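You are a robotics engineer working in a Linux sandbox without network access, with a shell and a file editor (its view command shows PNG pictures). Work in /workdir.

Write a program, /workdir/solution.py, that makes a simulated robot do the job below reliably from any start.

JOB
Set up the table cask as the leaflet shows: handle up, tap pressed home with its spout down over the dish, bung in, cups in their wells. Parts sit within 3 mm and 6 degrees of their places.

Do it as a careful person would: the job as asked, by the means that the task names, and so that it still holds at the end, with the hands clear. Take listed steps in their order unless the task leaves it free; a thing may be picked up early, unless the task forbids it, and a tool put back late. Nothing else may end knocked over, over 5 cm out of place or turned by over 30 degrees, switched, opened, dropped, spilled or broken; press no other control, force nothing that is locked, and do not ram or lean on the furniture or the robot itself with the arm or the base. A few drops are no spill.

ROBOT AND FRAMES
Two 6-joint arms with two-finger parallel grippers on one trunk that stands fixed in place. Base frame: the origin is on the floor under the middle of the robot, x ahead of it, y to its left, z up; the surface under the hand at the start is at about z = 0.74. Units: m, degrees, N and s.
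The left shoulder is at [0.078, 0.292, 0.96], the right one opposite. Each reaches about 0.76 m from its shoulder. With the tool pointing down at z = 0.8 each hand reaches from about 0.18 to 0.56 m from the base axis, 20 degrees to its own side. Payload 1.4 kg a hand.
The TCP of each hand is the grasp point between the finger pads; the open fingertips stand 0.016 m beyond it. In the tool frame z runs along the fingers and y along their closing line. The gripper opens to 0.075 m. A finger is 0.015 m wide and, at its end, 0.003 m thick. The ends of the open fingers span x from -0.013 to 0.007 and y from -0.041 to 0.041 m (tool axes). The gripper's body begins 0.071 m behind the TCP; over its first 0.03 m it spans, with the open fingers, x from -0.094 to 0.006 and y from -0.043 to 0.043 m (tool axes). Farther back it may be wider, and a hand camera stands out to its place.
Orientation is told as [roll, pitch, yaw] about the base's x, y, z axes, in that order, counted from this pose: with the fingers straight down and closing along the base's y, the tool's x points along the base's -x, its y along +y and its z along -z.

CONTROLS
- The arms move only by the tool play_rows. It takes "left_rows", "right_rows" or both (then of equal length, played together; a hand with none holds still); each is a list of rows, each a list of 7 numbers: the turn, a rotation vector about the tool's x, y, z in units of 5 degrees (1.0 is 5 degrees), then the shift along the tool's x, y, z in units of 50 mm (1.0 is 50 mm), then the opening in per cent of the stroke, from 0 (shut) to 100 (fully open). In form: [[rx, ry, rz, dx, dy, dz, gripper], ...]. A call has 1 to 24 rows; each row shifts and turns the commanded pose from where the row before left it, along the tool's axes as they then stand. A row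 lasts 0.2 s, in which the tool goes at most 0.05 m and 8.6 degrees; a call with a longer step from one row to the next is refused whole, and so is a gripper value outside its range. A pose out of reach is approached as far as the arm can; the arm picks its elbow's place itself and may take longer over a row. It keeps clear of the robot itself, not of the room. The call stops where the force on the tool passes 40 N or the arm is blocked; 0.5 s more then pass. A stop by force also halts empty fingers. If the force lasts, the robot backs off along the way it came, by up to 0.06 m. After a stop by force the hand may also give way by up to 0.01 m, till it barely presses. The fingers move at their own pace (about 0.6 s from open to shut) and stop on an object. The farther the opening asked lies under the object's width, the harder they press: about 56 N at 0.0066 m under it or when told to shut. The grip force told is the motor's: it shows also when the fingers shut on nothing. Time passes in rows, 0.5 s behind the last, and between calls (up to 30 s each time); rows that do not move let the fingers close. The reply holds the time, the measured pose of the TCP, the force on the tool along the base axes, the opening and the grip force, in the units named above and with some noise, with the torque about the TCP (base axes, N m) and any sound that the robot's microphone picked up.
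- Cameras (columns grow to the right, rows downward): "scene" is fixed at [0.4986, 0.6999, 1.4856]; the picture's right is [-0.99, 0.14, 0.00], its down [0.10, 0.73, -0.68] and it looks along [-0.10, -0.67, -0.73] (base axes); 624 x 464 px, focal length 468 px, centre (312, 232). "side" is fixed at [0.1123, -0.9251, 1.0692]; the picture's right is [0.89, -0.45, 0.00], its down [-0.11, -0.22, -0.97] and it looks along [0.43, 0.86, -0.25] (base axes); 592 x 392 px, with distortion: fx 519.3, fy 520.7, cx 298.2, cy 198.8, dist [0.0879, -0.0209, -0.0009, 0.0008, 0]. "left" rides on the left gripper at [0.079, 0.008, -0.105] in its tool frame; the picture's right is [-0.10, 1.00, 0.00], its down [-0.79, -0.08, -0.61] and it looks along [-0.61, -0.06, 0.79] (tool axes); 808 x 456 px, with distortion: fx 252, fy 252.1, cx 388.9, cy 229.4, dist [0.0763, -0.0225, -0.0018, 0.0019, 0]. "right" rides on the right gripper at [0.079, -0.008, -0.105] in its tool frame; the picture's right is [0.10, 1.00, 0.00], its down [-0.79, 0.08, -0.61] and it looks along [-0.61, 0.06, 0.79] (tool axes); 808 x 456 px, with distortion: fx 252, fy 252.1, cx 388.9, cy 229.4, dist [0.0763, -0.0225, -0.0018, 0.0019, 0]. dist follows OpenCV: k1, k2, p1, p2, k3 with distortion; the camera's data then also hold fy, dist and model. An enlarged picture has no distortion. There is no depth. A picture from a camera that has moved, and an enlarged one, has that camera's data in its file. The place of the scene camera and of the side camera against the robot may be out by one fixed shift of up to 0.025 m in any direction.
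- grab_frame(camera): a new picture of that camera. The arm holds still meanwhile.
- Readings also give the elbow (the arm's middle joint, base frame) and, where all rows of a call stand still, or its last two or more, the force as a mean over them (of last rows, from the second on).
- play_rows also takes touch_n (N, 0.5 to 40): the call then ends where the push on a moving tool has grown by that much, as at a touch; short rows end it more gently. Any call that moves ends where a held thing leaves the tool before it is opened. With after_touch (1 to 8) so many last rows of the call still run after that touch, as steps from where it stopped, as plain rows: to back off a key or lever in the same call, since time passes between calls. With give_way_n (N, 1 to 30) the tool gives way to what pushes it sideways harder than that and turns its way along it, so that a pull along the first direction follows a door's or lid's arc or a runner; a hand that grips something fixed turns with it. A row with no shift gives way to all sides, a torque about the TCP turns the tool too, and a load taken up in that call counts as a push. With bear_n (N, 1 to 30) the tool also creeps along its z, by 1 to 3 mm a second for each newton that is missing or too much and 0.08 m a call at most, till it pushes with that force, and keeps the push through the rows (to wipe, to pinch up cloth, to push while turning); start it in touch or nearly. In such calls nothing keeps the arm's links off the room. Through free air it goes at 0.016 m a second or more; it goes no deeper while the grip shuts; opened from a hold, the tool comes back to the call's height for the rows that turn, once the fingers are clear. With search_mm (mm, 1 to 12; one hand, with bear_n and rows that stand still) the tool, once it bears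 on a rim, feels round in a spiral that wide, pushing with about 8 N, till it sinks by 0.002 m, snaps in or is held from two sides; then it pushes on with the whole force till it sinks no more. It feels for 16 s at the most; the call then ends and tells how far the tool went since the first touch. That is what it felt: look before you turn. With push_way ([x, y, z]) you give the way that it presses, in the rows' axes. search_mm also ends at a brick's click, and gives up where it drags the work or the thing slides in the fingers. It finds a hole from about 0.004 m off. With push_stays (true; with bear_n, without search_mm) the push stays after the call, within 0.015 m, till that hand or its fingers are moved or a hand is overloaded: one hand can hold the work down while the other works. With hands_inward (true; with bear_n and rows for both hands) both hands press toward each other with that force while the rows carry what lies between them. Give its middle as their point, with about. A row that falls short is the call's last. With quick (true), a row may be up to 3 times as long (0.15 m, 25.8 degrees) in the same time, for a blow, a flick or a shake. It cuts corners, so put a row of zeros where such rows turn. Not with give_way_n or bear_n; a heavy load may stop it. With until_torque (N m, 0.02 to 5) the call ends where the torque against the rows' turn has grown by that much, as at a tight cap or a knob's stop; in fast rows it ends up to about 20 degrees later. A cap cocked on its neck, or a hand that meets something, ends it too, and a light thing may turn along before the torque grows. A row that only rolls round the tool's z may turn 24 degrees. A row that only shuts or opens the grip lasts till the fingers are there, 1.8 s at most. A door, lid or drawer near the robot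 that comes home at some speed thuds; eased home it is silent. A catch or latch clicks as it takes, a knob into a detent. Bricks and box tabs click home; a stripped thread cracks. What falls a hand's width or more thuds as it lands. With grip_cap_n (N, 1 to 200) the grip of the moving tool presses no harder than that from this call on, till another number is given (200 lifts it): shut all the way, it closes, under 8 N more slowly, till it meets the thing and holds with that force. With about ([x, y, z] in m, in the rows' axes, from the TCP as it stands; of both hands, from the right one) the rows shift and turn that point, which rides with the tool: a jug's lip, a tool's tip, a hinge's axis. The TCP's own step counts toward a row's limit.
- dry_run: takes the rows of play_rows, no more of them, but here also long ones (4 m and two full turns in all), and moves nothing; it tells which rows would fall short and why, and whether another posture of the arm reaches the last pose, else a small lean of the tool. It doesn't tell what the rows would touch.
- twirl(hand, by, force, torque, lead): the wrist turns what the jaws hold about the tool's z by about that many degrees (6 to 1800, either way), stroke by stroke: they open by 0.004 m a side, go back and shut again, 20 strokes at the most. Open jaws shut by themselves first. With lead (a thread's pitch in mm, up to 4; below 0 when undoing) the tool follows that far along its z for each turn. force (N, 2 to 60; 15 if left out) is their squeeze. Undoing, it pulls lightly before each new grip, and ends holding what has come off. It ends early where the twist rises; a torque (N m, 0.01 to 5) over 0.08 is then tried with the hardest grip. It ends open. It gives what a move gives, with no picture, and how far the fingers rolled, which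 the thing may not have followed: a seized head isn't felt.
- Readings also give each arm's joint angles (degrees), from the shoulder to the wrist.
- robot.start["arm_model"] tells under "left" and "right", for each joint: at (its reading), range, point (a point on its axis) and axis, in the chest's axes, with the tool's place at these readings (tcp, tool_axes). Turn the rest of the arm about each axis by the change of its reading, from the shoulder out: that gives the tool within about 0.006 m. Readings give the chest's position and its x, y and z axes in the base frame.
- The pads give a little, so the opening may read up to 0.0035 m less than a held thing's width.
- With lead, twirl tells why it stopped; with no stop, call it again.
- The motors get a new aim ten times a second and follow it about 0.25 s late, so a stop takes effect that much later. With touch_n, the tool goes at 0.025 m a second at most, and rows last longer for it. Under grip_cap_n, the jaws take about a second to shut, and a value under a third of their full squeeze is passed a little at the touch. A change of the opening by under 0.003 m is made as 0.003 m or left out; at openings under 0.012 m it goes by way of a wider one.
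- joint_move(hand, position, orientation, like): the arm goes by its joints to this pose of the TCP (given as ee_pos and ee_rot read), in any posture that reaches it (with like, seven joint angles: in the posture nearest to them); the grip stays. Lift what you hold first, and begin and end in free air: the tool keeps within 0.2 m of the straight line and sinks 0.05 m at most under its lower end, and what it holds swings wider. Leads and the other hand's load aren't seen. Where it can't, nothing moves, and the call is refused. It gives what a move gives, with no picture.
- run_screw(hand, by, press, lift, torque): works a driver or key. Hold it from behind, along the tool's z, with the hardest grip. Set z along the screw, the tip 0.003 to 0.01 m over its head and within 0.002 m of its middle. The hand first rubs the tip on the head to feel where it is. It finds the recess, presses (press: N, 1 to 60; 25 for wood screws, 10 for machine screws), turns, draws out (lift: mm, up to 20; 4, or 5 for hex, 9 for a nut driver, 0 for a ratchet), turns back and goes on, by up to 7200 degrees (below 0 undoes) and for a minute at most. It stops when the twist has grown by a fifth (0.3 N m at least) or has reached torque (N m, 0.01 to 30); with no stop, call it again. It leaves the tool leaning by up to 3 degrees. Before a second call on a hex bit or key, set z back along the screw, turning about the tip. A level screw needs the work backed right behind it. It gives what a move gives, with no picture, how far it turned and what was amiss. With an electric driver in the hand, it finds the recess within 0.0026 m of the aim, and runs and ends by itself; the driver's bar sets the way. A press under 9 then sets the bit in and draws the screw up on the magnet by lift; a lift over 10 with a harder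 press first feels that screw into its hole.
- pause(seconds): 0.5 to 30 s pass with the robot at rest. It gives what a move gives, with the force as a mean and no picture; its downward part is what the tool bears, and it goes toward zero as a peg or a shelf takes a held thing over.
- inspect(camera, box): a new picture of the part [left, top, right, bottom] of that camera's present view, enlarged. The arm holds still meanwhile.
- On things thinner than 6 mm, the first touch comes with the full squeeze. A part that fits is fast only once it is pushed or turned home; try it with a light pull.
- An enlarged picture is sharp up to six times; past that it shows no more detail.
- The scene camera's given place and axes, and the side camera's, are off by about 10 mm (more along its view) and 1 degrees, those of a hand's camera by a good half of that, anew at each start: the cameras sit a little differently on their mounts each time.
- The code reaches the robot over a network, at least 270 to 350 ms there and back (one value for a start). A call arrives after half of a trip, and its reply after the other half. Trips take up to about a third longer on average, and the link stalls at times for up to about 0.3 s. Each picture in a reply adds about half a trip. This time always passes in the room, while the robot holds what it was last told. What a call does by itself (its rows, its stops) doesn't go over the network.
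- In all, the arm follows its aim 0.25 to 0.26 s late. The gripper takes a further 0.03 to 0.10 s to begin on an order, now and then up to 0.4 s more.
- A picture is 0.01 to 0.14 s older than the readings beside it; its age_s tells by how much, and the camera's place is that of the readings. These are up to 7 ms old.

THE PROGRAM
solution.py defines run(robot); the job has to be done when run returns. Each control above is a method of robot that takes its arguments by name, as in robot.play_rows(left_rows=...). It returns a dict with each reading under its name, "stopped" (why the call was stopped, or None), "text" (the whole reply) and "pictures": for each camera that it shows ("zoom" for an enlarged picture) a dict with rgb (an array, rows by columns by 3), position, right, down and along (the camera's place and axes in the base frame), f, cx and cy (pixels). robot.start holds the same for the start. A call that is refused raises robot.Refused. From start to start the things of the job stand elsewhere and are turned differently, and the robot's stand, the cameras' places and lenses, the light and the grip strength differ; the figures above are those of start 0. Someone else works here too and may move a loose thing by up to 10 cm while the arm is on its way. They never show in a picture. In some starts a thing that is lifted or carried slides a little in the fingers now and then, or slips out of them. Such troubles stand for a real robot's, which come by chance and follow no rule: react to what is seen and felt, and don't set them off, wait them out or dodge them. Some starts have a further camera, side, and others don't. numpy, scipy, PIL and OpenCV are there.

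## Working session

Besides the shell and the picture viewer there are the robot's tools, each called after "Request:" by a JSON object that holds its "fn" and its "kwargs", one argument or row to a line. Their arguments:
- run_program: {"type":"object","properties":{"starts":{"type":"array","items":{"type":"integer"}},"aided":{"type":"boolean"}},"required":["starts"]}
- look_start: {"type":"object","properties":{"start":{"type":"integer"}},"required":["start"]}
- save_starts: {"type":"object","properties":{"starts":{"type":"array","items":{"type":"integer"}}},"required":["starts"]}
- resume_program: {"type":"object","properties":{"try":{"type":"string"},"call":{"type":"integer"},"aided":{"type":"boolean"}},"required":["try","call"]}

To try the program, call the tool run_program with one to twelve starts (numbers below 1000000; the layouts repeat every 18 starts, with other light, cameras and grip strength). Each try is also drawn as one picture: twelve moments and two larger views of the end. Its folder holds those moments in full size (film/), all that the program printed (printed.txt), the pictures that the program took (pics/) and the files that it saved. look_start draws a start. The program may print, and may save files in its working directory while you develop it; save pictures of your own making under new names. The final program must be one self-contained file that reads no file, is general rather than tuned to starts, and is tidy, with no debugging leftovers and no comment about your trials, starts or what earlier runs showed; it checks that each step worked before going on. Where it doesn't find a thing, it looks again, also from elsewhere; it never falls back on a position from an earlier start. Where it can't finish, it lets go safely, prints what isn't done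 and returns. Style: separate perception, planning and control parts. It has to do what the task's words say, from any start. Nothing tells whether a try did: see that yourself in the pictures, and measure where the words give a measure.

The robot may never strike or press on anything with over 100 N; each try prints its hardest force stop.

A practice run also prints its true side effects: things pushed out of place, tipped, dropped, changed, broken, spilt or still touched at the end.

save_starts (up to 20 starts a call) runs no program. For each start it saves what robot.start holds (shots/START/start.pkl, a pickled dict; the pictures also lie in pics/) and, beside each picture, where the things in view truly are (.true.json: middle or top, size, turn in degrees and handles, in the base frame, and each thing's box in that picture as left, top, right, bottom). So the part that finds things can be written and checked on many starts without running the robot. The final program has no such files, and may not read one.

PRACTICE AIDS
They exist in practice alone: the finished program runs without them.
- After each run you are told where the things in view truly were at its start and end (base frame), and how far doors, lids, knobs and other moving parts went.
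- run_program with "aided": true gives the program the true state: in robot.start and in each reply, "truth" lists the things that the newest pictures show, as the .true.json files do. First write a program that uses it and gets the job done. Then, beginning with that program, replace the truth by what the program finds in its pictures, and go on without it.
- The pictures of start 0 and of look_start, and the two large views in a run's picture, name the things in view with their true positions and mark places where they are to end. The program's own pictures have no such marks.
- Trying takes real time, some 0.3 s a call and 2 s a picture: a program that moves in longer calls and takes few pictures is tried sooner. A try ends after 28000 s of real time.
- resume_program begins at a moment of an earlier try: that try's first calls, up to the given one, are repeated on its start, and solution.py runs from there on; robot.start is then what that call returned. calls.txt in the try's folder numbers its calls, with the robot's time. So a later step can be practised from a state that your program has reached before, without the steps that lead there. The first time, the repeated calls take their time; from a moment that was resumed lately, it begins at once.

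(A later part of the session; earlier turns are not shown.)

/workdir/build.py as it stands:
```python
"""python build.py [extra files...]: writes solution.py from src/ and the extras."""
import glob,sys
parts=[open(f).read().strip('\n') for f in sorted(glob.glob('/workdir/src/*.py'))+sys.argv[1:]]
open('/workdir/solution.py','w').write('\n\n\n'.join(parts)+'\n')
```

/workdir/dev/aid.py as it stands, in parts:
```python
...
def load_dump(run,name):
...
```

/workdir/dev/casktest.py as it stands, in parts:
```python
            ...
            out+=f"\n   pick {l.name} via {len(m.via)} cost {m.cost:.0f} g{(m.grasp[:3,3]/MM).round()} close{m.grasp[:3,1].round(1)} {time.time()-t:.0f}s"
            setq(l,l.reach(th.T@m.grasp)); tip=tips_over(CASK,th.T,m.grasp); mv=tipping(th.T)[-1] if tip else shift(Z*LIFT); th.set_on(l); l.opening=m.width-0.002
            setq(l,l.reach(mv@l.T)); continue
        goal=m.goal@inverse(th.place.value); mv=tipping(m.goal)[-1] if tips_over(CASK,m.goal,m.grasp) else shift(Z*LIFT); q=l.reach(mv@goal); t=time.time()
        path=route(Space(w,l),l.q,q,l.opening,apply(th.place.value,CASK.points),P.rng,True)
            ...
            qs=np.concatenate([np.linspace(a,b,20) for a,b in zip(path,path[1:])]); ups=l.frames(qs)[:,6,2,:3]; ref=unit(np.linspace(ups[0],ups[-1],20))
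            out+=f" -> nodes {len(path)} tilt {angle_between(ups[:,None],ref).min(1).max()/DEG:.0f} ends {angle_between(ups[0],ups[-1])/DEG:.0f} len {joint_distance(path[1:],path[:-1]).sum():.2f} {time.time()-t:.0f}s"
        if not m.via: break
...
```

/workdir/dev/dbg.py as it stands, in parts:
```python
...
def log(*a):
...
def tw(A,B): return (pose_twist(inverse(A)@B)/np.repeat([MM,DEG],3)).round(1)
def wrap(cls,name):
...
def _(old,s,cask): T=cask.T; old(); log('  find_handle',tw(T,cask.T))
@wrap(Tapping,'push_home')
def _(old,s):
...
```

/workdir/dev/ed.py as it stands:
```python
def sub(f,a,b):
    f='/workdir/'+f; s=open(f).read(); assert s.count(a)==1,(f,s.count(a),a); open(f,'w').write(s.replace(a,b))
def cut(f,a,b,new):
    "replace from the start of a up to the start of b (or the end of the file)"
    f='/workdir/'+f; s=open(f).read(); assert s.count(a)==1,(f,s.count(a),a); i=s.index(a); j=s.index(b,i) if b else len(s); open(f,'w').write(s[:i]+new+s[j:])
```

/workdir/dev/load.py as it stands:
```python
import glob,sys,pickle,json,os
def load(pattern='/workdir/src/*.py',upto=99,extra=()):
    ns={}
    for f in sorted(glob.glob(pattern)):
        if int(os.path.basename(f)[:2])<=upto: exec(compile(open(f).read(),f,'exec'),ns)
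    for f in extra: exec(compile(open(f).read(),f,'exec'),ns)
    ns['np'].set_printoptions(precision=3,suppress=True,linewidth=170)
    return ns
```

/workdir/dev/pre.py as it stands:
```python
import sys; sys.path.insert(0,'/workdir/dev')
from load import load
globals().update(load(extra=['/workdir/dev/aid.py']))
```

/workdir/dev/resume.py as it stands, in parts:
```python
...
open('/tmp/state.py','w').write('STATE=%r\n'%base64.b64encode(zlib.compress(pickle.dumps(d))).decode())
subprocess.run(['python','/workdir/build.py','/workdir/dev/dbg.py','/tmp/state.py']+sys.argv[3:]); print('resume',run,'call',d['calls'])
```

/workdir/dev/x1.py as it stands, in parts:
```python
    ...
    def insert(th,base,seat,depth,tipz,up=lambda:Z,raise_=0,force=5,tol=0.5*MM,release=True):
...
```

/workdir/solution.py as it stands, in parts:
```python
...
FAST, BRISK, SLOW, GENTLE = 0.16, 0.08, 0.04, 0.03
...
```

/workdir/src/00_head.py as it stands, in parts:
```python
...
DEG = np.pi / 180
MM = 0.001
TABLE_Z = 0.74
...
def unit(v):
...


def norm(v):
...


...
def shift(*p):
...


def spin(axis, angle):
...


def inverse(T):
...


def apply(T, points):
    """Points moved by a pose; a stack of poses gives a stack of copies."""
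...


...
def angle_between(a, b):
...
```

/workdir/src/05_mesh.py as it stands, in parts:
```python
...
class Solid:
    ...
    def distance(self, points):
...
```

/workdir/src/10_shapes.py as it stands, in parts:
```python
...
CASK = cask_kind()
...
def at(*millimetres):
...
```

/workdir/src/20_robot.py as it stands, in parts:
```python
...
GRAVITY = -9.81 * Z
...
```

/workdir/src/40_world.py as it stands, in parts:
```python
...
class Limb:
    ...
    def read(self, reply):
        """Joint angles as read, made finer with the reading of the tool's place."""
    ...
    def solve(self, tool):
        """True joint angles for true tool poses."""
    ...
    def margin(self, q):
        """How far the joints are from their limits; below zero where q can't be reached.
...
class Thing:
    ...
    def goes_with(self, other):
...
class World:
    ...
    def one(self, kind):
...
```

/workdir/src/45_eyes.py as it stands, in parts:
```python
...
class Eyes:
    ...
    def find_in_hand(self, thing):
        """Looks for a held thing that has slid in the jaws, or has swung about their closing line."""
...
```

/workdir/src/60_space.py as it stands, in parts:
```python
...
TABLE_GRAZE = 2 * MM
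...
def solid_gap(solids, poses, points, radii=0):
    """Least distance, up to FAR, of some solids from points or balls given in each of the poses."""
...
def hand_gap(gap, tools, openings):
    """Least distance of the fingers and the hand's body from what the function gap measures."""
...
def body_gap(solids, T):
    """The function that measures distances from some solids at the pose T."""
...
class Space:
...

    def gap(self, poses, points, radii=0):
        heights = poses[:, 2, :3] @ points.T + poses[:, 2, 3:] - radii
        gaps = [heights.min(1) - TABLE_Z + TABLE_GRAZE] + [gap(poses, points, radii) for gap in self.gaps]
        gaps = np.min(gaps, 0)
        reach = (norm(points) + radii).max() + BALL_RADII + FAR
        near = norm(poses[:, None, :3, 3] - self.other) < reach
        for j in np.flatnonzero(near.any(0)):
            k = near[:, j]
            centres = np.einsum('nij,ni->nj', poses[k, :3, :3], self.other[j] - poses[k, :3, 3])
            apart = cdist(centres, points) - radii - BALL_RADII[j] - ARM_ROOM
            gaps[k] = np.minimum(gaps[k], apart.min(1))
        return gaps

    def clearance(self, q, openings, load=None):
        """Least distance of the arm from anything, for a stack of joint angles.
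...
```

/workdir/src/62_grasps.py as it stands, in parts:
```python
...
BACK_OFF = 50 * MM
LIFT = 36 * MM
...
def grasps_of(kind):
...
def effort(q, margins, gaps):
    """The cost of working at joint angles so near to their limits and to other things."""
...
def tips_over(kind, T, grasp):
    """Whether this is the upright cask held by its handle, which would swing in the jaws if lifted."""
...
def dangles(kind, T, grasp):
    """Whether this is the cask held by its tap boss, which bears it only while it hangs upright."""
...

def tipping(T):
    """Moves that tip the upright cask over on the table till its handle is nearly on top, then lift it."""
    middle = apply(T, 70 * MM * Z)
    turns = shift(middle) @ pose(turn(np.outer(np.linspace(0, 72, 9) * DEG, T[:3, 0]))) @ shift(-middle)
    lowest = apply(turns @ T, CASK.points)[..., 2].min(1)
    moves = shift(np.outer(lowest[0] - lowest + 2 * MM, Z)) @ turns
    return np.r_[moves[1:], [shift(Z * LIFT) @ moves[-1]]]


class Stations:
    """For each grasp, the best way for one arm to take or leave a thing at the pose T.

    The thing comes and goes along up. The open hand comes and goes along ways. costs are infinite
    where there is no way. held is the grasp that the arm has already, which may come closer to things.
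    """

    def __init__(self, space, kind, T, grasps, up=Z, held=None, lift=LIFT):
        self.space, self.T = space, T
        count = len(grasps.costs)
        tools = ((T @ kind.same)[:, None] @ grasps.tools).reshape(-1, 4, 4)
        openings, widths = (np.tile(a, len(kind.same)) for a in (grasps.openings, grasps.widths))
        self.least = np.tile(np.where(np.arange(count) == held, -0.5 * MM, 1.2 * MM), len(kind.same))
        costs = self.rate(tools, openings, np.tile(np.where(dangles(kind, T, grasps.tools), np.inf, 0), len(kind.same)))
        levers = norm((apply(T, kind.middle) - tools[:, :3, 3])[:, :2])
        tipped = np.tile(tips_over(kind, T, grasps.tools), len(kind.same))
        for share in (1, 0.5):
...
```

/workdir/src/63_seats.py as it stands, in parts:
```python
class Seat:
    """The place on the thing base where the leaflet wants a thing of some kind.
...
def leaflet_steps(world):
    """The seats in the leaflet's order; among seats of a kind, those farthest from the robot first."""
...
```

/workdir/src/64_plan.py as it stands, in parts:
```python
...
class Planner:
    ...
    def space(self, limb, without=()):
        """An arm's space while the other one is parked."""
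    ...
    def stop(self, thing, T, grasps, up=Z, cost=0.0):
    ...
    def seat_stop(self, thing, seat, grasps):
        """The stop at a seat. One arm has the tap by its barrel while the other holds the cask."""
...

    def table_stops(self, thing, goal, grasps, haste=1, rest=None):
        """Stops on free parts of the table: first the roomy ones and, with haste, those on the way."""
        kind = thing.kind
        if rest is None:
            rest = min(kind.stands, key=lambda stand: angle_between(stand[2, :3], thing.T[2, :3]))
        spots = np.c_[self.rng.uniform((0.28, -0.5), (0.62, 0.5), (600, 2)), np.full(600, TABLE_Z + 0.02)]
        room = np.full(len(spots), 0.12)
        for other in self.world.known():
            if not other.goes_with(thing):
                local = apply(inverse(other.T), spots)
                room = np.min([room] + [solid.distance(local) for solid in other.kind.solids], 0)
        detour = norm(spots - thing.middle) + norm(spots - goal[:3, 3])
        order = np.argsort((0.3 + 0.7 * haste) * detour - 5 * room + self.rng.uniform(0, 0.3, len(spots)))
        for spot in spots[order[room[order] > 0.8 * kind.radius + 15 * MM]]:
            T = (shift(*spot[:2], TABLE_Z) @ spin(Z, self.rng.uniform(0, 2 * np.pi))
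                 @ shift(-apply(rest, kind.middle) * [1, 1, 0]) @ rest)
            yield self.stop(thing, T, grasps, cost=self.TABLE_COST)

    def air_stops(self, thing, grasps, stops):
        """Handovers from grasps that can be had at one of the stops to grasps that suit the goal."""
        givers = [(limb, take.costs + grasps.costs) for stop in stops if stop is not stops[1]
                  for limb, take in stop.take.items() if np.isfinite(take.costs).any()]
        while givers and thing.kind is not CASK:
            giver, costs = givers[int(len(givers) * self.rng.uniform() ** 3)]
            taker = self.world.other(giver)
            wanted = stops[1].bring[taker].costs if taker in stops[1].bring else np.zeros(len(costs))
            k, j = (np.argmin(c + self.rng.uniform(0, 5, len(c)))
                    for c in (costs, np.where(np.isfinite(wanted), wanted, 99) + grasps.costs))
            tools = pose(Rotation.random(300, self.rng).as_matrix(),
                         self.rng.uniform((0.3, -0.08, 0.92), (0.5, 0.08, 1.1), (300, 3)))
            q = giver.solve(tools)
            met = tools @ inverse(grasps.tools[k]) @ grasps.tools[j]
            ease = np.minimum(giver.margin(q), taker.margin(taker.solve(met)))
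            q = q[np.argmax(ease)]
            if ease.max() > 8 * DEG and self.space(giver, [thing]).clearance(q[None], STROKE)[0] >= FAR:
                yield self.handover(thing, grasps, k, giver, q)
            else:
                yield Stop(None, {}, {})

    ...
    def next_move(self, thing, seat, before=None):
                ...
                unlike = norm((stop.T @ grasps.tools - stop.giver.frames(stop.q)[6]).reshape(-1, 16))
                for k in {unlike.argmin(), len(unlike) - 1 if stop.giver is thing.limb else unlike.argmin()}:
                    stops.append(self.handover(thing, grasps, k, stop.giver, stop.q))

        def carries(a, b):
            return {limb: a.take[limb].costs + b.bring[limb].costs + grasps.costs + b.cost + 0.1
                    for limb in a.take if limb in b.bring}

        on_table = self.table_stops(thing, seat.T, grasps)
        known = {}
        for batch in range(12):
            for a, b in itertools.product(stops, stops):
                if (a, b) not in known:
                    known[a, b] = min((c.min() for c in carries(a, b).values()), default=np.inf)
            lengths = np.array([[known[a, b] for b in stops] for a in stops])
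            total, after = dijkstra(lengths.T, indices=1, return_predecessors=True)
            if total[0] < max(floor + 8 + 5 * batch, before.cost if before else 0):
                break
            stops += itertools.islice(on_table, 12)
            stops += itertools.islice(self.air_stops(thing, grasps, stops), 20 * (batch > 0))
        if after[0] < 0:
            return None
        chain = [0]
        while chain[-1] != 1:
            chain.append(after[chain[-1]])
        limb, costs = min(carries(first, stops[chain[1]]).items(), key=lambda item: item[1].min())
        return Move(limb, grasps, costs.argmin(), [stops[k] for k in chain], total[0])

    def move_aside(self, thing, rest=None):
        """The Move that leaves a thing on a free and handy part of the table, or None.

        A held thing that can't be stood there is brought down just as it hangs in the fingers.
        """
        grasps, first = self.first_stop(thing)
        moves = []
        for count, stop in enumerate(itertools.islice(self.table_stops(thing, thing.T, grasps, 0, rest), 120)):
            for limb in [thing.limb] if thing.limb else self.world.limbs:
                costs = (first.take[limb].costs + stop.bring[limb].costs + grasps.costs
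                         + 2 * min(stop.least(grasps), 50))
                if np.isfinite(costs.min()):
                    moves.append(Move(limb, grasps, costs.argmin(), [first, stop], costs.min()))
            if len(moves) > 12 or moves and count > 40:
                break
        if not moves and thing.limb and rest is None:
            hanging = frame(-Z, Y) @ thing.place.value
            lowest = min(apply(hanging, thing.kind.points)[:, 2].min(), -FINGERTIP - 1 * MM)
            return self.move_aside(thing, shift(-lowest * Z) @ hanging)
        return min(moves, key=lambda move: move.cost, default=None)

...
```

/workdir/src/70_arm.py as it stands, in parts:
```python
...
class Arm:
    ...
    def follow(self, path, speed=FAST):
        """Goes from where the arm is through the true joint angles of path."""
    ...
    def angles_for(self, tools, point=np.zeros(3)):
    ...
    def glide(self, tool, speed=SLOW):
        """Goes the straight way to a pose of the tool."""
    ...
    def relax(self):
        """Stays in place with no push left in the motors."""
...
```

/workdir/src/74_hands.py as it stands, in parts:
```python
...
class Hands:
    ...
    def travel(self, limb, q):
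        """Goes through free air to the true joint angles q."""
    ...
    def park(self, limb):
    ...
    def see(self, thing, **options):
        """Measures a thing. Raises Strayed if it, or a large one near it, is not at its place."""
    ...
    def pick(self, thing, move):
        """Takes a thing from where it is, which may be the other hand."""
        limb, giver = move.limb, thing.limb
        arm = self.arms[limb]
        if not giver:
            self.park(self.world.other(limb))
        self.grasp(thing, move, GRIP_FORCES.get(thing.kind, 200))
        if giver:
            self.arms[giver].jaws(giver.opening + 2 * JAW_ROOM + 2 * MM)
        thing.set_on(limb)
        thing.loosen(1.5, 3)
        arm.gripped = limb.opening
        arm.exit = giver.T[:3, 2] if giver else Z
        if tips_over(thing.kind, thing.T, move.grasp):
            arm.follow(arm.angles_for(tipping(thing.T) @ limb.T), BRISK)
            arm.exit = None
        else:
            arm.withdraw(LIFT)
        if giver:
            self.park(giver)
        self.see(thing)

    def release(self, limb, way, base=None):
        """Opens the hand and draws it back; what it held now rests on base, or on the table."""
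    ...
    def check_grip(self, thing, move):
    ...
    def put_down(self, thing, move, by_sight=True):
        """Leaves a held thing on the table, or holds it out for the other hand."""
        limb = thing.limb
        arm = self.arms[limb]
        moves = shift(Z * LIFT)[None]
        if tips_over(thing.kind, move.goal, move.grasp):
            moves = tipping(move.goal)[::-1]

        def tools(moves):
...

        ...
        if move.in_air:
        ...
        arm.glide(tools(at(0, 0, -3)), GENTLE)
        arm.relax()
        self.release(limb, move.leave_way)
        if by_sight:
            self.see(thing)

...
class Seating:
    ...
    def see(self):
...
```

View /workdir/shots/11/pics/000_scene.png

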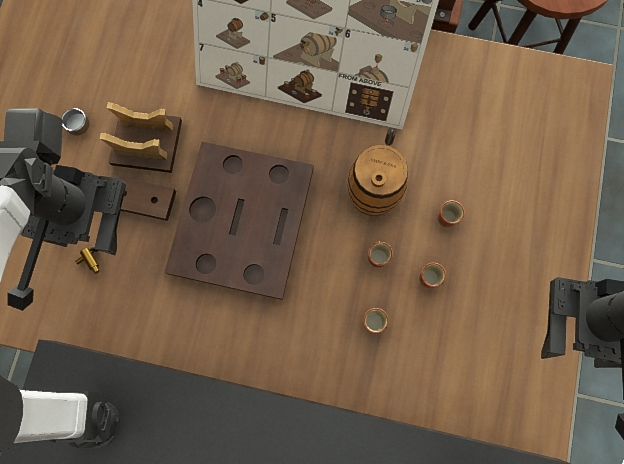

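```bash
cd /workdir; cat > /tmp/t1.py <<'EOF'
exec(open('/workdir/dev/pre.py').read())
import pickle
w,d=load_dump('025_start11','w0235'); P=Planner(w); seats=leaflet_steps(w); seat=seats[3]; th=w.one(CASK)
g=grasps_of(CASK); hk=np.flatnonzero(g.tools[:,1,3]>0.045); G=g[hk]; print(len(hk),len(g.costs))
last=P.seat_stop(th,seat,G)
for t in w.things: t.known=False
l=w.limbs[0]; sp=P.space(l,[th]); best=np.full(len(hk),np.inf); where=np.zeros((len(hk),2)); cnt=np.zeros(len(hk))
for r in np.arange(0.3,0.7,0.05):
    for a in range(0,360,15):
        T=shift(0.06+r,0.3,TABLE_Z)@spin(Z,a*DEG); c=Stations(sp,CASK,T,G).costs; b=c<best; best[b]=c[b]; where[b]=r,a; cnt+=np.isfinite(c)
ok=np.isfinite(best); print(ok.sum())
for i in np.flatnonzero(ok&(abs(G.tools[:,2,3]-0.085)<0.008)):
    cl,cr=[last.bring[x].costs[i] for x in w.limbs]
    if min(cl,cr)<99 or abs(G.tools[i,0,2])<0.01: print(i,'dir',G.tools[i,:3,2].round(1),'x',G.tools[i,:3,0].round(1),f'g {G.costs[i]:.1f} tip {best[i]:.0f} n {cnt[i]:.0f}',where[i].round(2),f'seat {cl:.0f} {cr:.0f}')
EOF
OMP_NUM_THREADS=1 timeout 560 python /tmp/t1.py
```

```text
535 1087
266
18 dir [-0.5 -0.8 -0.3] x [ 0.2  0.3 -1. ] g 0.9 tip 2 n 22 [  0.5 150. ] seat 2 inf
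19 dir [-0.5 -0.8 -0.3] x [-0.2 -0.3  1. ] g 0.9 tip 3 n 9 [  0.3 180. ] seat 2 inf
20 dir [-0.4 -0.8 -0.5] x [ 0.2  0.4 -0.9] g 0.8 tip 2 n 19 [  0.45 150.  ] seat 2 inf
21 dir [-0.4 -0.8 -0.5] x [-0.2 -0.4  0.9] g 0.8 tip 2 n 11 [  0.3 180. ] seat 2 inf
22 dir [-0.4 -0.7 -0.6] x [ 0.3  0.5 -0.8] g 0.8 tip 2 n 17 [  0.4 150. ] seat 2 inf
23 dir [-0.4 -0.7 -0.6] x [-0.3 -0.5  0.8] g 0.8 tip 2 n 8 [  0.3 180. ] seat 2 inf
24 dir [-0.4 -0.6 -0.7] x [ 0.4  0.6 -0.7] g 0.8 tip 2 n 17 [  0.35 150.  ] seat 2 inf
25 dir [-0.4 -0.6 -0.7] x [-0.4 -0.6  0.7] g 0.8 tip 2 n 9 [  0.3 195. ] seat 3 inf
26 dir [-0.3 -0.5 -0.8] x [ 0.4  0.7 -0.6] g 0.8 tip 2 n 16 [  0.35 165.  ] seat 2 inf
27 dir [-0.3 -0.5 -0.8] x [-0.4 -0.7  0.6] g 0.8 tip 2 n 10 [  0.3 195. ] seat 5 inf
28 dir [-0.2 -0.4 -0.9] x [-0.4 -0.8  0.5] g 0.8 tip 2 n 7 [  0.35 195.  ] seat 10 inf
31 dir [ 0.  0. -1.] x [-0.5 -0.9  0. ] g 1.1 tip 2 n 24 [  0.3 315. ] seat inf inf
52 dir [-0.2 -0.9 -0.3] x [ 0.1  0.3 -1. ] g 0.5 tip 2 n 15 [  0.45 135.  ] seat 2 inf
53 dir [-0.2 -0.9 -0.3] x [-0.1 -0.3  1. ] g 0.5 tip 3 n 6 [  0.3 165. ] seat 2 inf
54 dir [-0.2 -0.9 -0.5] x [ 0.1  0.4 -0.9] g 0.5 tip 2 n 13 [  0.4 135. ] seat 2 inf
55 dir [-0.2 -0.9 -0.5] x [-0.1 -0.4  0.9] g 0.5 tip 3 n 8 [  0.3 165. ] seat 2 inf
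56 dir [-0.2 -0.8 -0.6] x [ 0.2  0.6 -0.8] g 0.4 tip 2 n 10 [  0.4 150. ] seat 2 inf
57 dir [-0.2 -0.8 -0.6] x [-0.2 -0.6  0.8] g 0.4 tip 3 n 8 [  0.3 180. ] seat 2 inf
58 dir [-0.2 -0.7 -0.7] x [ 0.2  0.7 -0.7] g 0.4 tip 2 n 10 [  0.3 150. ] seat 2 inf
59 dir [-0.2 -0.7 -0.7] x [-0.2 -0.7  0.7] g 0.4 tip 2 n 5 [  0.3 180. ] seat 3 inf
60 dir [-0.2 -0.6 -0.8] x [ 0.2  0.8 -0.6] g 0.4 tip 2 n 9 [  0.35 165.  ] seat 3 inf
61 dir [-0.2 -0.6 -0.8] x [-0.2 -0.8  0.6] g 0.4 tip 3 n 7 [  0.4 180. ] seat 3 inf
62 dir [-0.1 -0.4 -0.9] x [ 0.2  0.9 -0.5] g 0.5 tip 2 n 9 [  0.35 180.  ] seat 4 inf
63 dir [-0.1 -0.4 -0.9] x [-0.2 -0.9  0.5] g 0.5 tip 2 n 8 [  0.3 195. ] seat 5 inf
67 dir [ 0.  0. -1.] x [-0.3 -1.  -0. ] g 0.7 tip 2 n 25 [  0.3 315. ] seat inf inf
89 dir [ 0.  -1.  -0.3] x [ 0.   0.3 -1. ] g 0.2 tip 3 n 12 [  0.4 120. ] seat inf inf
90 dir [ 0.  -1.  -0.3] x [ 0.  -0.3  1. ] g 0.2 tip 4 n 8 [ 0.3 30. ] seat inf inf
91 dir [ 0.  -0.9 -0.5] x [ 0.   0.5 -0.9] g 0.1 tip 3 n 10 [  0.35 135.  ] seat inf inf
92 dir [ 0.  -0.9 -0.5] x [ 0.  -0.5  0.9] g 0.1 tip 3 n 5 [ 0.3 15. ] seat inf inf
93 dir [ 0.  -0.8 -0.6] x [ 0.   0.6 -0.8] g 0.1 tip 3 n 7 [ 0.3 30. ] seat inf inf
94 dir [ 0.  -0.8 -0.6] x [ 0.  -0.6  0.8] g 0.1 tip 3 n 6 [ 0.3 15. ] seat inf inf
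95 dir [ 0.  -0.7 -0.7] x [ 0.   0.7 -0.7] g 0.1 tip 4 n 6 [  0.35 165.  ] seat inf inf
96 dir [ 0.  -0.7 -0.7] x [ 0.  -0.7  0.7] g 0.1 tip 3 n 7 [0.3 0. ] seat inf inf
97 dir [ 0.  -0.6 -0.8] x [ 0.   0.8 -0.6] g 0.1 tip 4 n 5 [  0.3 165. ] seat inf inf
98 dir [ 0.  -0.6 -0.8] x [ 0.  -0.8  0.6] g 0.1 tip 3 n 6 [0.3 0. ] seat inf inf
99 dir [ 0.  -0.5 -0.9] x [ 0.   0.9 -0.5] g 0.1 tip 4 n 7 [  0.4 180. ] seat inf inf
100 dir [ 0.  -0.5 -0.9] x [ 0.  -0.9  0.5] g 0.1 tip 3 n 9 [  0.35 180.  ] seat inf inf
101 dir [ 0.  -0.3 -1. ] x [ 0.   1.  -0.3] g 0.2 tip 3 n 4 [  0.35 180.  ] seat inf inf
102 dir [ 0.  -0.3 -1. ] x [ 0.  -1.   0.3] g 0.2 tip 2 n 8 [  0.3 345. ] seat inf inf
103 dir [ 0.  -0.2 -1. ] x [ 0.  -1.   0.2] g 0.2 tip 2 n 18 [  0.3 330. ] seat inf inf
104 dir [ 0.  0. -1.] x [ 0. -1.  0.] g 0.4 tip 2 n 24 [  0.3 315. ] seat inf inf
105 dir [ 0.   0.2 -1. ] x [ 0.  -1.  -0.2] g 0.5 tip 2 n 24 [  0.35 225.  ] seat inf inf
106 dir [ 0.   0.3 -1. ] x [ 0.  -1.  -0.3] g 0.7 tip 3 n 14 [  0.4 315. ] seat inf inf
142 dir [-0.  0. -1.] x [ 0.3 -1.  -0. ] g 0.7 tip 2 n 25 [  0.3 315. ] seat inf inf
175 dir [-0.  0. -1.] x [ 0.5 -0.9  0. ] g 1.1 tip 2 n 24 [  0.3 315. ] seat inf inf
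192 dir [-0.5 -0.9 -0.2] x [ 0.1  0.1 -1. ] g 1.2 tip 4 n 12 [  0.55 150.  ] seat 2 inf
194 dir [-0.5 -0.8 -0.3] x [ 0.2  0.3 -1. ] g 1.2 tip 2 n 20 [  0.5 150. ] seat 2 inf
196 dir [-0.4 -0.8 -0.5] x [ 0.2  0.4 -0.9] g 1.1 tip 2 n 19 [  0.45 150.  ] seat 2 inf
198 dir [-0.4 -0.7 -0.6] x [ 0.3  0.5 -0.8] g 1.1 tip 2 n 17 [  0.4 150. ] seat 2 inf
200 dir [-0.4 -0.6 -0.7] x [ 0.4  0.6 -0.7] g 1.1 tip 2 n 16 [  0.35 150.  ] seat 2 inf
226 dir [-0.3 -1.  -0.2] x [ 0.   0.2 -1. ] g 0.9 tip 5 n 10 [  0.5 135. ] seat 2 inf
228 dir [-0.2 -0.9 -0.3] x [ 0.1  0.3 -1. ] g 0.8 tip 2 n 15 [  0.4 135. ] seat 2 inf
230 dir [-0.2 -0.9 -0.5] x [ 0.1  0.4 -0.9] g 0.7 tip 2 n 12 [  0.4 135. ] seat 2 inf
232 dir [-0.2 -0.8 -0.6] x [ 0.2  0.6 -0.8] g 0.7 tip 2 n 10 [  0.35 150.  ] seat 2 inf
234 dir [-0.2 -0.7 -0.7] x [ 0.2  0.7 -0.7] g 0.7 tip 2 n 10 [  0.4 165. ] seat 2 inf
263 dir [ 0.  -1.  -0.2] x [ 0.   0.2 -1. ] g 0.5 tip 5 n 9 [ 0.45 45.  ] seat inf inf
265 dir [ 0.  -1.  -0.3] x [ 0.   0.3 -1. ] g 0.4 tip 3 n 13 [ 0.4 45. ] seat inf inf
267 dir [ 0.  -0.9 -0.5] x [ 0.   0.5 -0.9] g 0.3 tip 3 n 8 [ 0.35 30.  ] seat inf inf
269 dir [ 0.  -0.8 -0.6] x [ 0.   0.6 -0.8] g 0.3 tip 3 n 6 [ 0.3 30. ] seat inf inf
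271 dir [ 0.  -0.7 -0.7] x [ 0.   0.7 -0.7] g 0.3 tip 4 n 6 [  0.35 165.  ] seat inf inf
```

```bash
cd /workdir; cat > /tmp/e2.py <<'EOF'
import sys; sys.path.insert(0,'/workdir/dev')
from ed import *
cut('src/62_grasps.py','def tipping(T):','class Stations','''def tipping_poses():
    """Poses, from its upright one, of the cask that is tipped over on the table and then lifted."""
    turns = at(0, 0, 70) @ spin(X, np.linspace(9, 72, 8) * DEG) @ at(0, 0, -70)
    poses = shift(np.outer(2 * MM - apply(turns, CASK.points)[..., 2].min(1), Z)) @ turns
    return np.r_[poses, [shift(Z * LIFT) @ poses[-1]]]


TIPPING = tipping_poses()


def rate(space, tools, openings, costs, least=1.2 * MM, own_gap=None):
    """The costs, raised to those of having the tool at these poses with more than the least gaps."""
    costs, openings, least = (np.array(np.broadcast_to(a, len(tools)), float) for a in (costs, openings, least))
    k = np.flatnonzero(np.isfinite(costs))
    q = space.limb.solve(tools[k])
    margins = space.limb.margin(q)
    costs[k[margins <= 0]] = np.inf
    k, q, margins = k[margins > 0], q[margins > 0], margins[margins > 0]
    if len(k):
        gaps = space.clearance(q, openings[k])
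        if own_gap:
            gaps = np.minimum(gaps, hand_gap(own_gap, tools[k], openings[k]))
        costs[k] = np.maximum(costs[k], np.where(gaps > least[k], effort(q, margins, gaps), np.inf))
    return costs


''')
cut('src/62_grasps.py','        self.space, self.T = space, T',None,'''        def each(values):
            return np.tile(values, len(kind.same))

        count = len(grasps.costs)
        tools = ((T @ kind.same)[:, None] @ grasps.tools).reshape(-1, 4, 4)
        openings, widths = each(grasps.openings), each(grasps.widths)
        least = each(np.where(np.arange(count) == held, -0.5 * MM, 1.2 * MM))
        costs = rate(space, tools, openings, each(np.where(dangles(kind, T, grasps.tools), np.inf, 0)), least)
        for share in (1, 0.5):
            costs = rate(space, shift(up * lift * share) @ tools, widths, costs, least)
        levers = norm((apply(T, kind.middle) - tools[:, :3, 3])[:, :2])
        tipped = each(tips_over(kind, T, grasps.tools))
        if tipped.any():
            if space.solid_gap(T @ TIPPING[2::2], kind.points).min() < 6 * MM:
                costs[tipped] = np.inf
            for tilted in T @ TIPPING[2::2]:
                costs[tipped] = rate(space, tilted @ grasps.tools[tipped], widths[tipped], costs[tipped], least[tipped])
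            levers[tipped] = 0
        ways = np.zeros((len(tools), 3))
        best = np.full(len(tools), np.inf)
        for rise in (0, 1, 9):
            way = unit(rise * Z - tools[:, :3, 2])
            tried = np.where(costs + 0.1 * rise ** 0.5 < best - 0.2, costs + 0.1 * rise ** 0.5, np.inf)
            for share in (1, 0.5, 0.25):
                tried = rate(space, shift(way * BACK_OFF * share) @ tools, openings, tried, least,
                             body_gap(kind.solids, T))
            ways[tried < best], best = way[tried < best], np.minimum(tried, best)
        best += (levers * kind.mass * norm(GRAVITY) / each(grasps.holds)) ** 2
        pick = best.reshape(-1, count).argmin(0) * count + np.arange(count)
        self.tools, self.ways, self.costs = tools[pick], ways[pick], best[pick]
''')
sub('src/60_space.py','''    def gap(self, poses, points, radii=0):
        heights = poses[:, 2, :3] @ points.T + poses[:, 2, 3:] - radii
        gaps = [heights.min(1) - TABLE_Z + TABLE_GRAZE] + [gap(poses, points, radii) for gap in self.gaps]
        gaps = np.min(gaps, 0)
''','''    def solid_gap(self, poses, points, radii=0):
        return np.min([gap(poses, points, radii) for gap in self.gaps], 0)

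    def gap(self, poses, points, radii=0):
        heights = poses[:, 2, :3] @ points.T + poses[:, 2, 3:] - radii
        gaps = np.minimum(heights.min(1) - TABLE_Z + TABLE_GRAZE, self.solid_gap(poses, points, radii))
''')
sub('src/74_hands.py','arm.angles_for(tipping(thing.T) @ limb.T)','arm.angles_for(thing.T @ TIPPING @ inverse(thing.place.value))')
cut('src/74_hands.py','        moves = shift(Z * LIFT)[None]','        arm.relax()\n        self.release(limb, move.leave_way)\n        if by_sight','''        poses = [shift(Z * LIFT) @ move.goal]
        if tips_over(thing.kind, move.goal, move.grasp):
            poses = move.goal @ TIPPING[::-1]

        def tools(poses):
            return poses @ inverse(thing.place.value)

        self.park(self.world.other(limb))
        self.travel(limb, arm.angles_for(tools(move.goal if move.in_air else poses[0])))
        if move.in_air:
            return self.see(thing)
        if by_sight:
            self.check_grip(thing, move)
        arm.exit = Z
        arm.follow(arm.angles_for(tools(poses)), BRISK)
        arm.glide(tools(at(0, 0, -3) @ move.goal), GENTLE)
''')
cut('src/64_plan.py','    def table_stops(','    def air_stops','''    def table_poses(self, thing, goal, haste=1, rest=None):
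        """Poses on free parts of the table: first the roomy ones and, with haste, those on the way."""
        kind, count = thing.kind, 3000
        if rest is None:
            rest = min(kind.stands, key=lambda stand: angle_between(stand[2, :3], thing.T[2, :3]))
        spots = np.c_[self.rng.uniform((0.24, -0.54), (0.66, 0.54), (count, 2)), np.full(count, TABLE_Z)]
        poses = (shift(spots) @ spin(Z, self.rng.uniform(0, 2 * np.pi, count))
                 @ shift(-apply(rest, kind.middle) * [1, 1, 0]) @ rest)
        room = np.clip(1.5 * (0.21 - abs(spots[:, 0] - 0.45)) + 0.06, 0, 0.12)
        for other in self.world.known():
            if not other.goes_with(thing):
                local = apply(inverse(other.T), spots + 20 * MM * Z)
                room = np.min([room] + [solid.distance(local) for solid in other.kind.solids], 0)
        detour = norm(spots - thing.middle) + norm(spots - goal[:3, 3])
        poses = poses[np.argsort((0.3 + 0.7 * haste) * detour - 5 * room + self.rng.uniform(0, 0.5, count))]
        return poses[self.space(self.world.limbs[0], [thing]).solid_gap(poses, kind.points) > 20 * MM]

    def table_stops(self, thing, poses, grasps):
        return (self.stop(thing, T, grasps, cost=self.TABLE_COST) for T in poses)

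    def promising(self, thing, poses, grasps, last):
        """Those of the poses, the best first, at which a thing can be had in a way that suits the stop last."""
        best = np.full(len(poses), np.inf)
        for limb, bring in last.bring.items():
            space, wanted = self.space(limb, [thing]), bring.costs + grasps.costs
            for k in np.argsort(wanted + self.rng.uniform(0, 6, len(wanted)))[:16]:
                costs = np.where(wanted[k] + 2 < best, 0, np.inf)
                if tips_over(thing.kind, poses[0], grasps.tools[k]):
                    for tilted in TIPPING[::-4]:
                        costs = rate(space, poses @ tilted @ grasps.tools[k], grasps.widths[k], costs)
                costs = rate(space, poses @ grasps.tools[k], grasps.openings[k], costs)
                best = np.minimum(best, costs + wanted[k])
        order = np.argsort(best + self.rng.uniform(0, 3, len(best)))
        yield from poses[order[np.isfinite(best[order])]]

''')
sub('src/64_plan.py','''        on_table = self.table_stops(thing, seat.T, grasps)
        known = {}
        for batch in range(12):
''','''        def more_stops():
            poses = self.table_poses(thing, seat.T)
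            roomy = self.table_stops(thing, poses, grasps)
            apt = self.table_stops(thing, self.promising(thing, poses, grasps, stops[1]), grasps)
            yield itertools.islice(roomy, 12)
            while True:
                yield itertools.chain(itertools.islice(apt, 8), itertools.islice(roomy, 6),
                                      itertools.islice(self.air_stops(thing, grasps, stops), 20))

        batches = more_stops()
        known = {}
        for batch in range(12):
''')
sub('src/64_plan.py','''            stops += itertools.islice(on_table, 12)
            stops += itertools.islice(self.air_stops(thing, grasps, stops), 20 * (batch > 0))
''','''            stops += list(next(batches))
''')
sub('src/64_plan.py','enumerate(itertools.islice(self.table_stops(thing, thing.T, grasps, 0, rest), 120)):','enumerate(self.table_stops(thing, self.table_poses(thing, thing.T, 0, rest)[:120], grasps)):')
EOF
python /tmp/e2.py; sed -i 's/mv=tipping(th.T)\[-1\]/mv=th.T@TIPPING[-1]@inverse(th.T)/; s/mv=tipping(m.goal)\[-1\]/mv=m.goal@TIPPING[-1]@inverse(m.goal)/; s/ -> nodes/ -> {m.goal[:2,3].round(2)} {yaw_of(m.goal)\/DEG:.0f} nodes/' dev/casktest.py
export OMP_NUM_THREADS=1; (timeout 570 python dev/casktest.py 025_start7:256 025_start14:234 025_start10:223 > /tmp/a.txt 2>&1 &) ; timeout 570 python dev/casktest.py 025_start11:235 025_start6:233 025_start9:195; sleep 20; cat /tmp/a.txt
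```

```text
025_start11
   pick right via 1 cost 31 g[  4. -24. 159.] close[-0.7 -0.7 -0. ] 13s -> [0.27 0.03] 11 nodes 4 tilt 3 ends 0 len 0.48 0s
   pick left via 0 cost 6 g[ 1. 87. 80.] close[ 1.  -0.3 -0. ] 1s -> [0.44 0.08] 171 nodes 4 tilt 1 ends 18 len 0.63 0s
025_start6
   pick right via 1 cost 25 g[  6. -10. 149.] close[ 0.9 -0.5 -0. ] 8s -> [0.3  0.37] -143 nodes 4 tilt 0 ends 0 len 0.64 0s
   pick left via 0 cost 4 g[-0. 80. 87.] close[-1.  0.  0.] 1s -> [0.65 0.15] -77 nodes 5 tilt 7 ends 18 len 1.00 0s
025_start9
   pick right via 1 cost 25 g[  8. -20. 157.] close[ 0. -1. -0.] 9s -> [ 0.29 -0.43] -160 nodes 4 tilt 0 ends 0 len 0.93 0s
   pick right via 0 cost 4 g[ 0. 79. 86.] close[-1. -0.  0.] 1s -> [0.61 0.06] -90 nodes 5 tilt 0 ends 18 len 0.90 0s
025_start7
   pick right via 1 cost 31 g[  9. -25. 152.] close[-0.5 -0.9 -0. ] 10s -> [0.26 0.33] -30 nodes 4 tilt 0 ends 0 len 0.70 0s
   pick left via 0 cost 6 g[ 0. 81. 87.] close[-1. -0.  0.] 1s -> [ 0.46 -0.  ] 169 nodes 4 tilt 3 ends 18 len 1.22 0s
025_start14
   pick right via 1 cost 23 g[ -3. -10. 152.] close[1.  0.3 0. ] 3s -> [ 0.51 -0.17] 58 nodes 2 tilt 2 ends 0 len 0.30 0s
   pick right via 0 cost 6 g[-3. 86. 81.] close[ 0.9  0.5 -0. ] 1s -> [0.49 0.17] 18 nodes 3 tilt 0 ends 18 len 0.37 0s
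025_start10
   pick right via 1 cost 27 g[  8. -22. 157.] close[-0.3 -1.  -0. ] 13s -> [0.27 0.25] -51 nodes 4 tilt 0 ends 0 len 0.63 1s
   pick left via 0 cost 4 g[ 0. 80. 87.] close[-1. -0.  0.] 1s -> [ 0.56 -0.02] -160 nodes 3 tilt 6 ends 18 len 0.85 0s
```

```bash
cd /workdir
python - <<'EOF'
import sys; sys.path.insert(0,'/workdir/dev')
from ed import *
sub('dev/dbg.py','''@wrap(Tapping,'push_home')''','''@wrap(Eyes,'find_in_hand')
def _(old,s,th): T=th.T; r=old(); log('  find_in_hand',r,tw(T,th.T)); return r
@wrap(Tapping,'push_home')''')
EOF
export OMP_NUM_THREADS=1; (timeout 570 python dev/plantest.py full 15 17 > /tmp/a.txt 2>&1 &) ; timeout 570 python dev/find2.py 10 12 2>&1 | tail -8; cat /tmp/a.txt
```

```text
10: missing ['bung'] hints [[0.66, 0.33]] shift [-3.  0.] 60 pics 34s
12: missing [] hints [[0.18, -0.52]] shift [-1. -5.] 48 pics 31s
== 15 | plinth [0 0 0 0 0 0 0 1 0 0] 14s | saddle [0 2] 1s
     sad:l5(1s) sad:l8(0s) dis:l5(1s) cas:rT26(9s) tap:rA22(8s) bun:l4(1s) cup:l6(1s) cup:r7(1s) cup:r4(2s) cup:r4(1s)
```

```bash
cd /workdir; python build.py dev/dbg.py; sleep 100; cat /tmp/a.txt
```

```text
== 15 | plinth [0 0 0 0 0 0 0 1 0 0] 14s | saddle [0 2] 1s
     sad:l5(1s) sad:l8(0s) dis:l5(1s) cas:rT26(9s) tap:rA22(8s) bun:l4(1s) cup:l6(1s) cup:r7(1s) cup:r4(2s) cup:r4(1s)
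```

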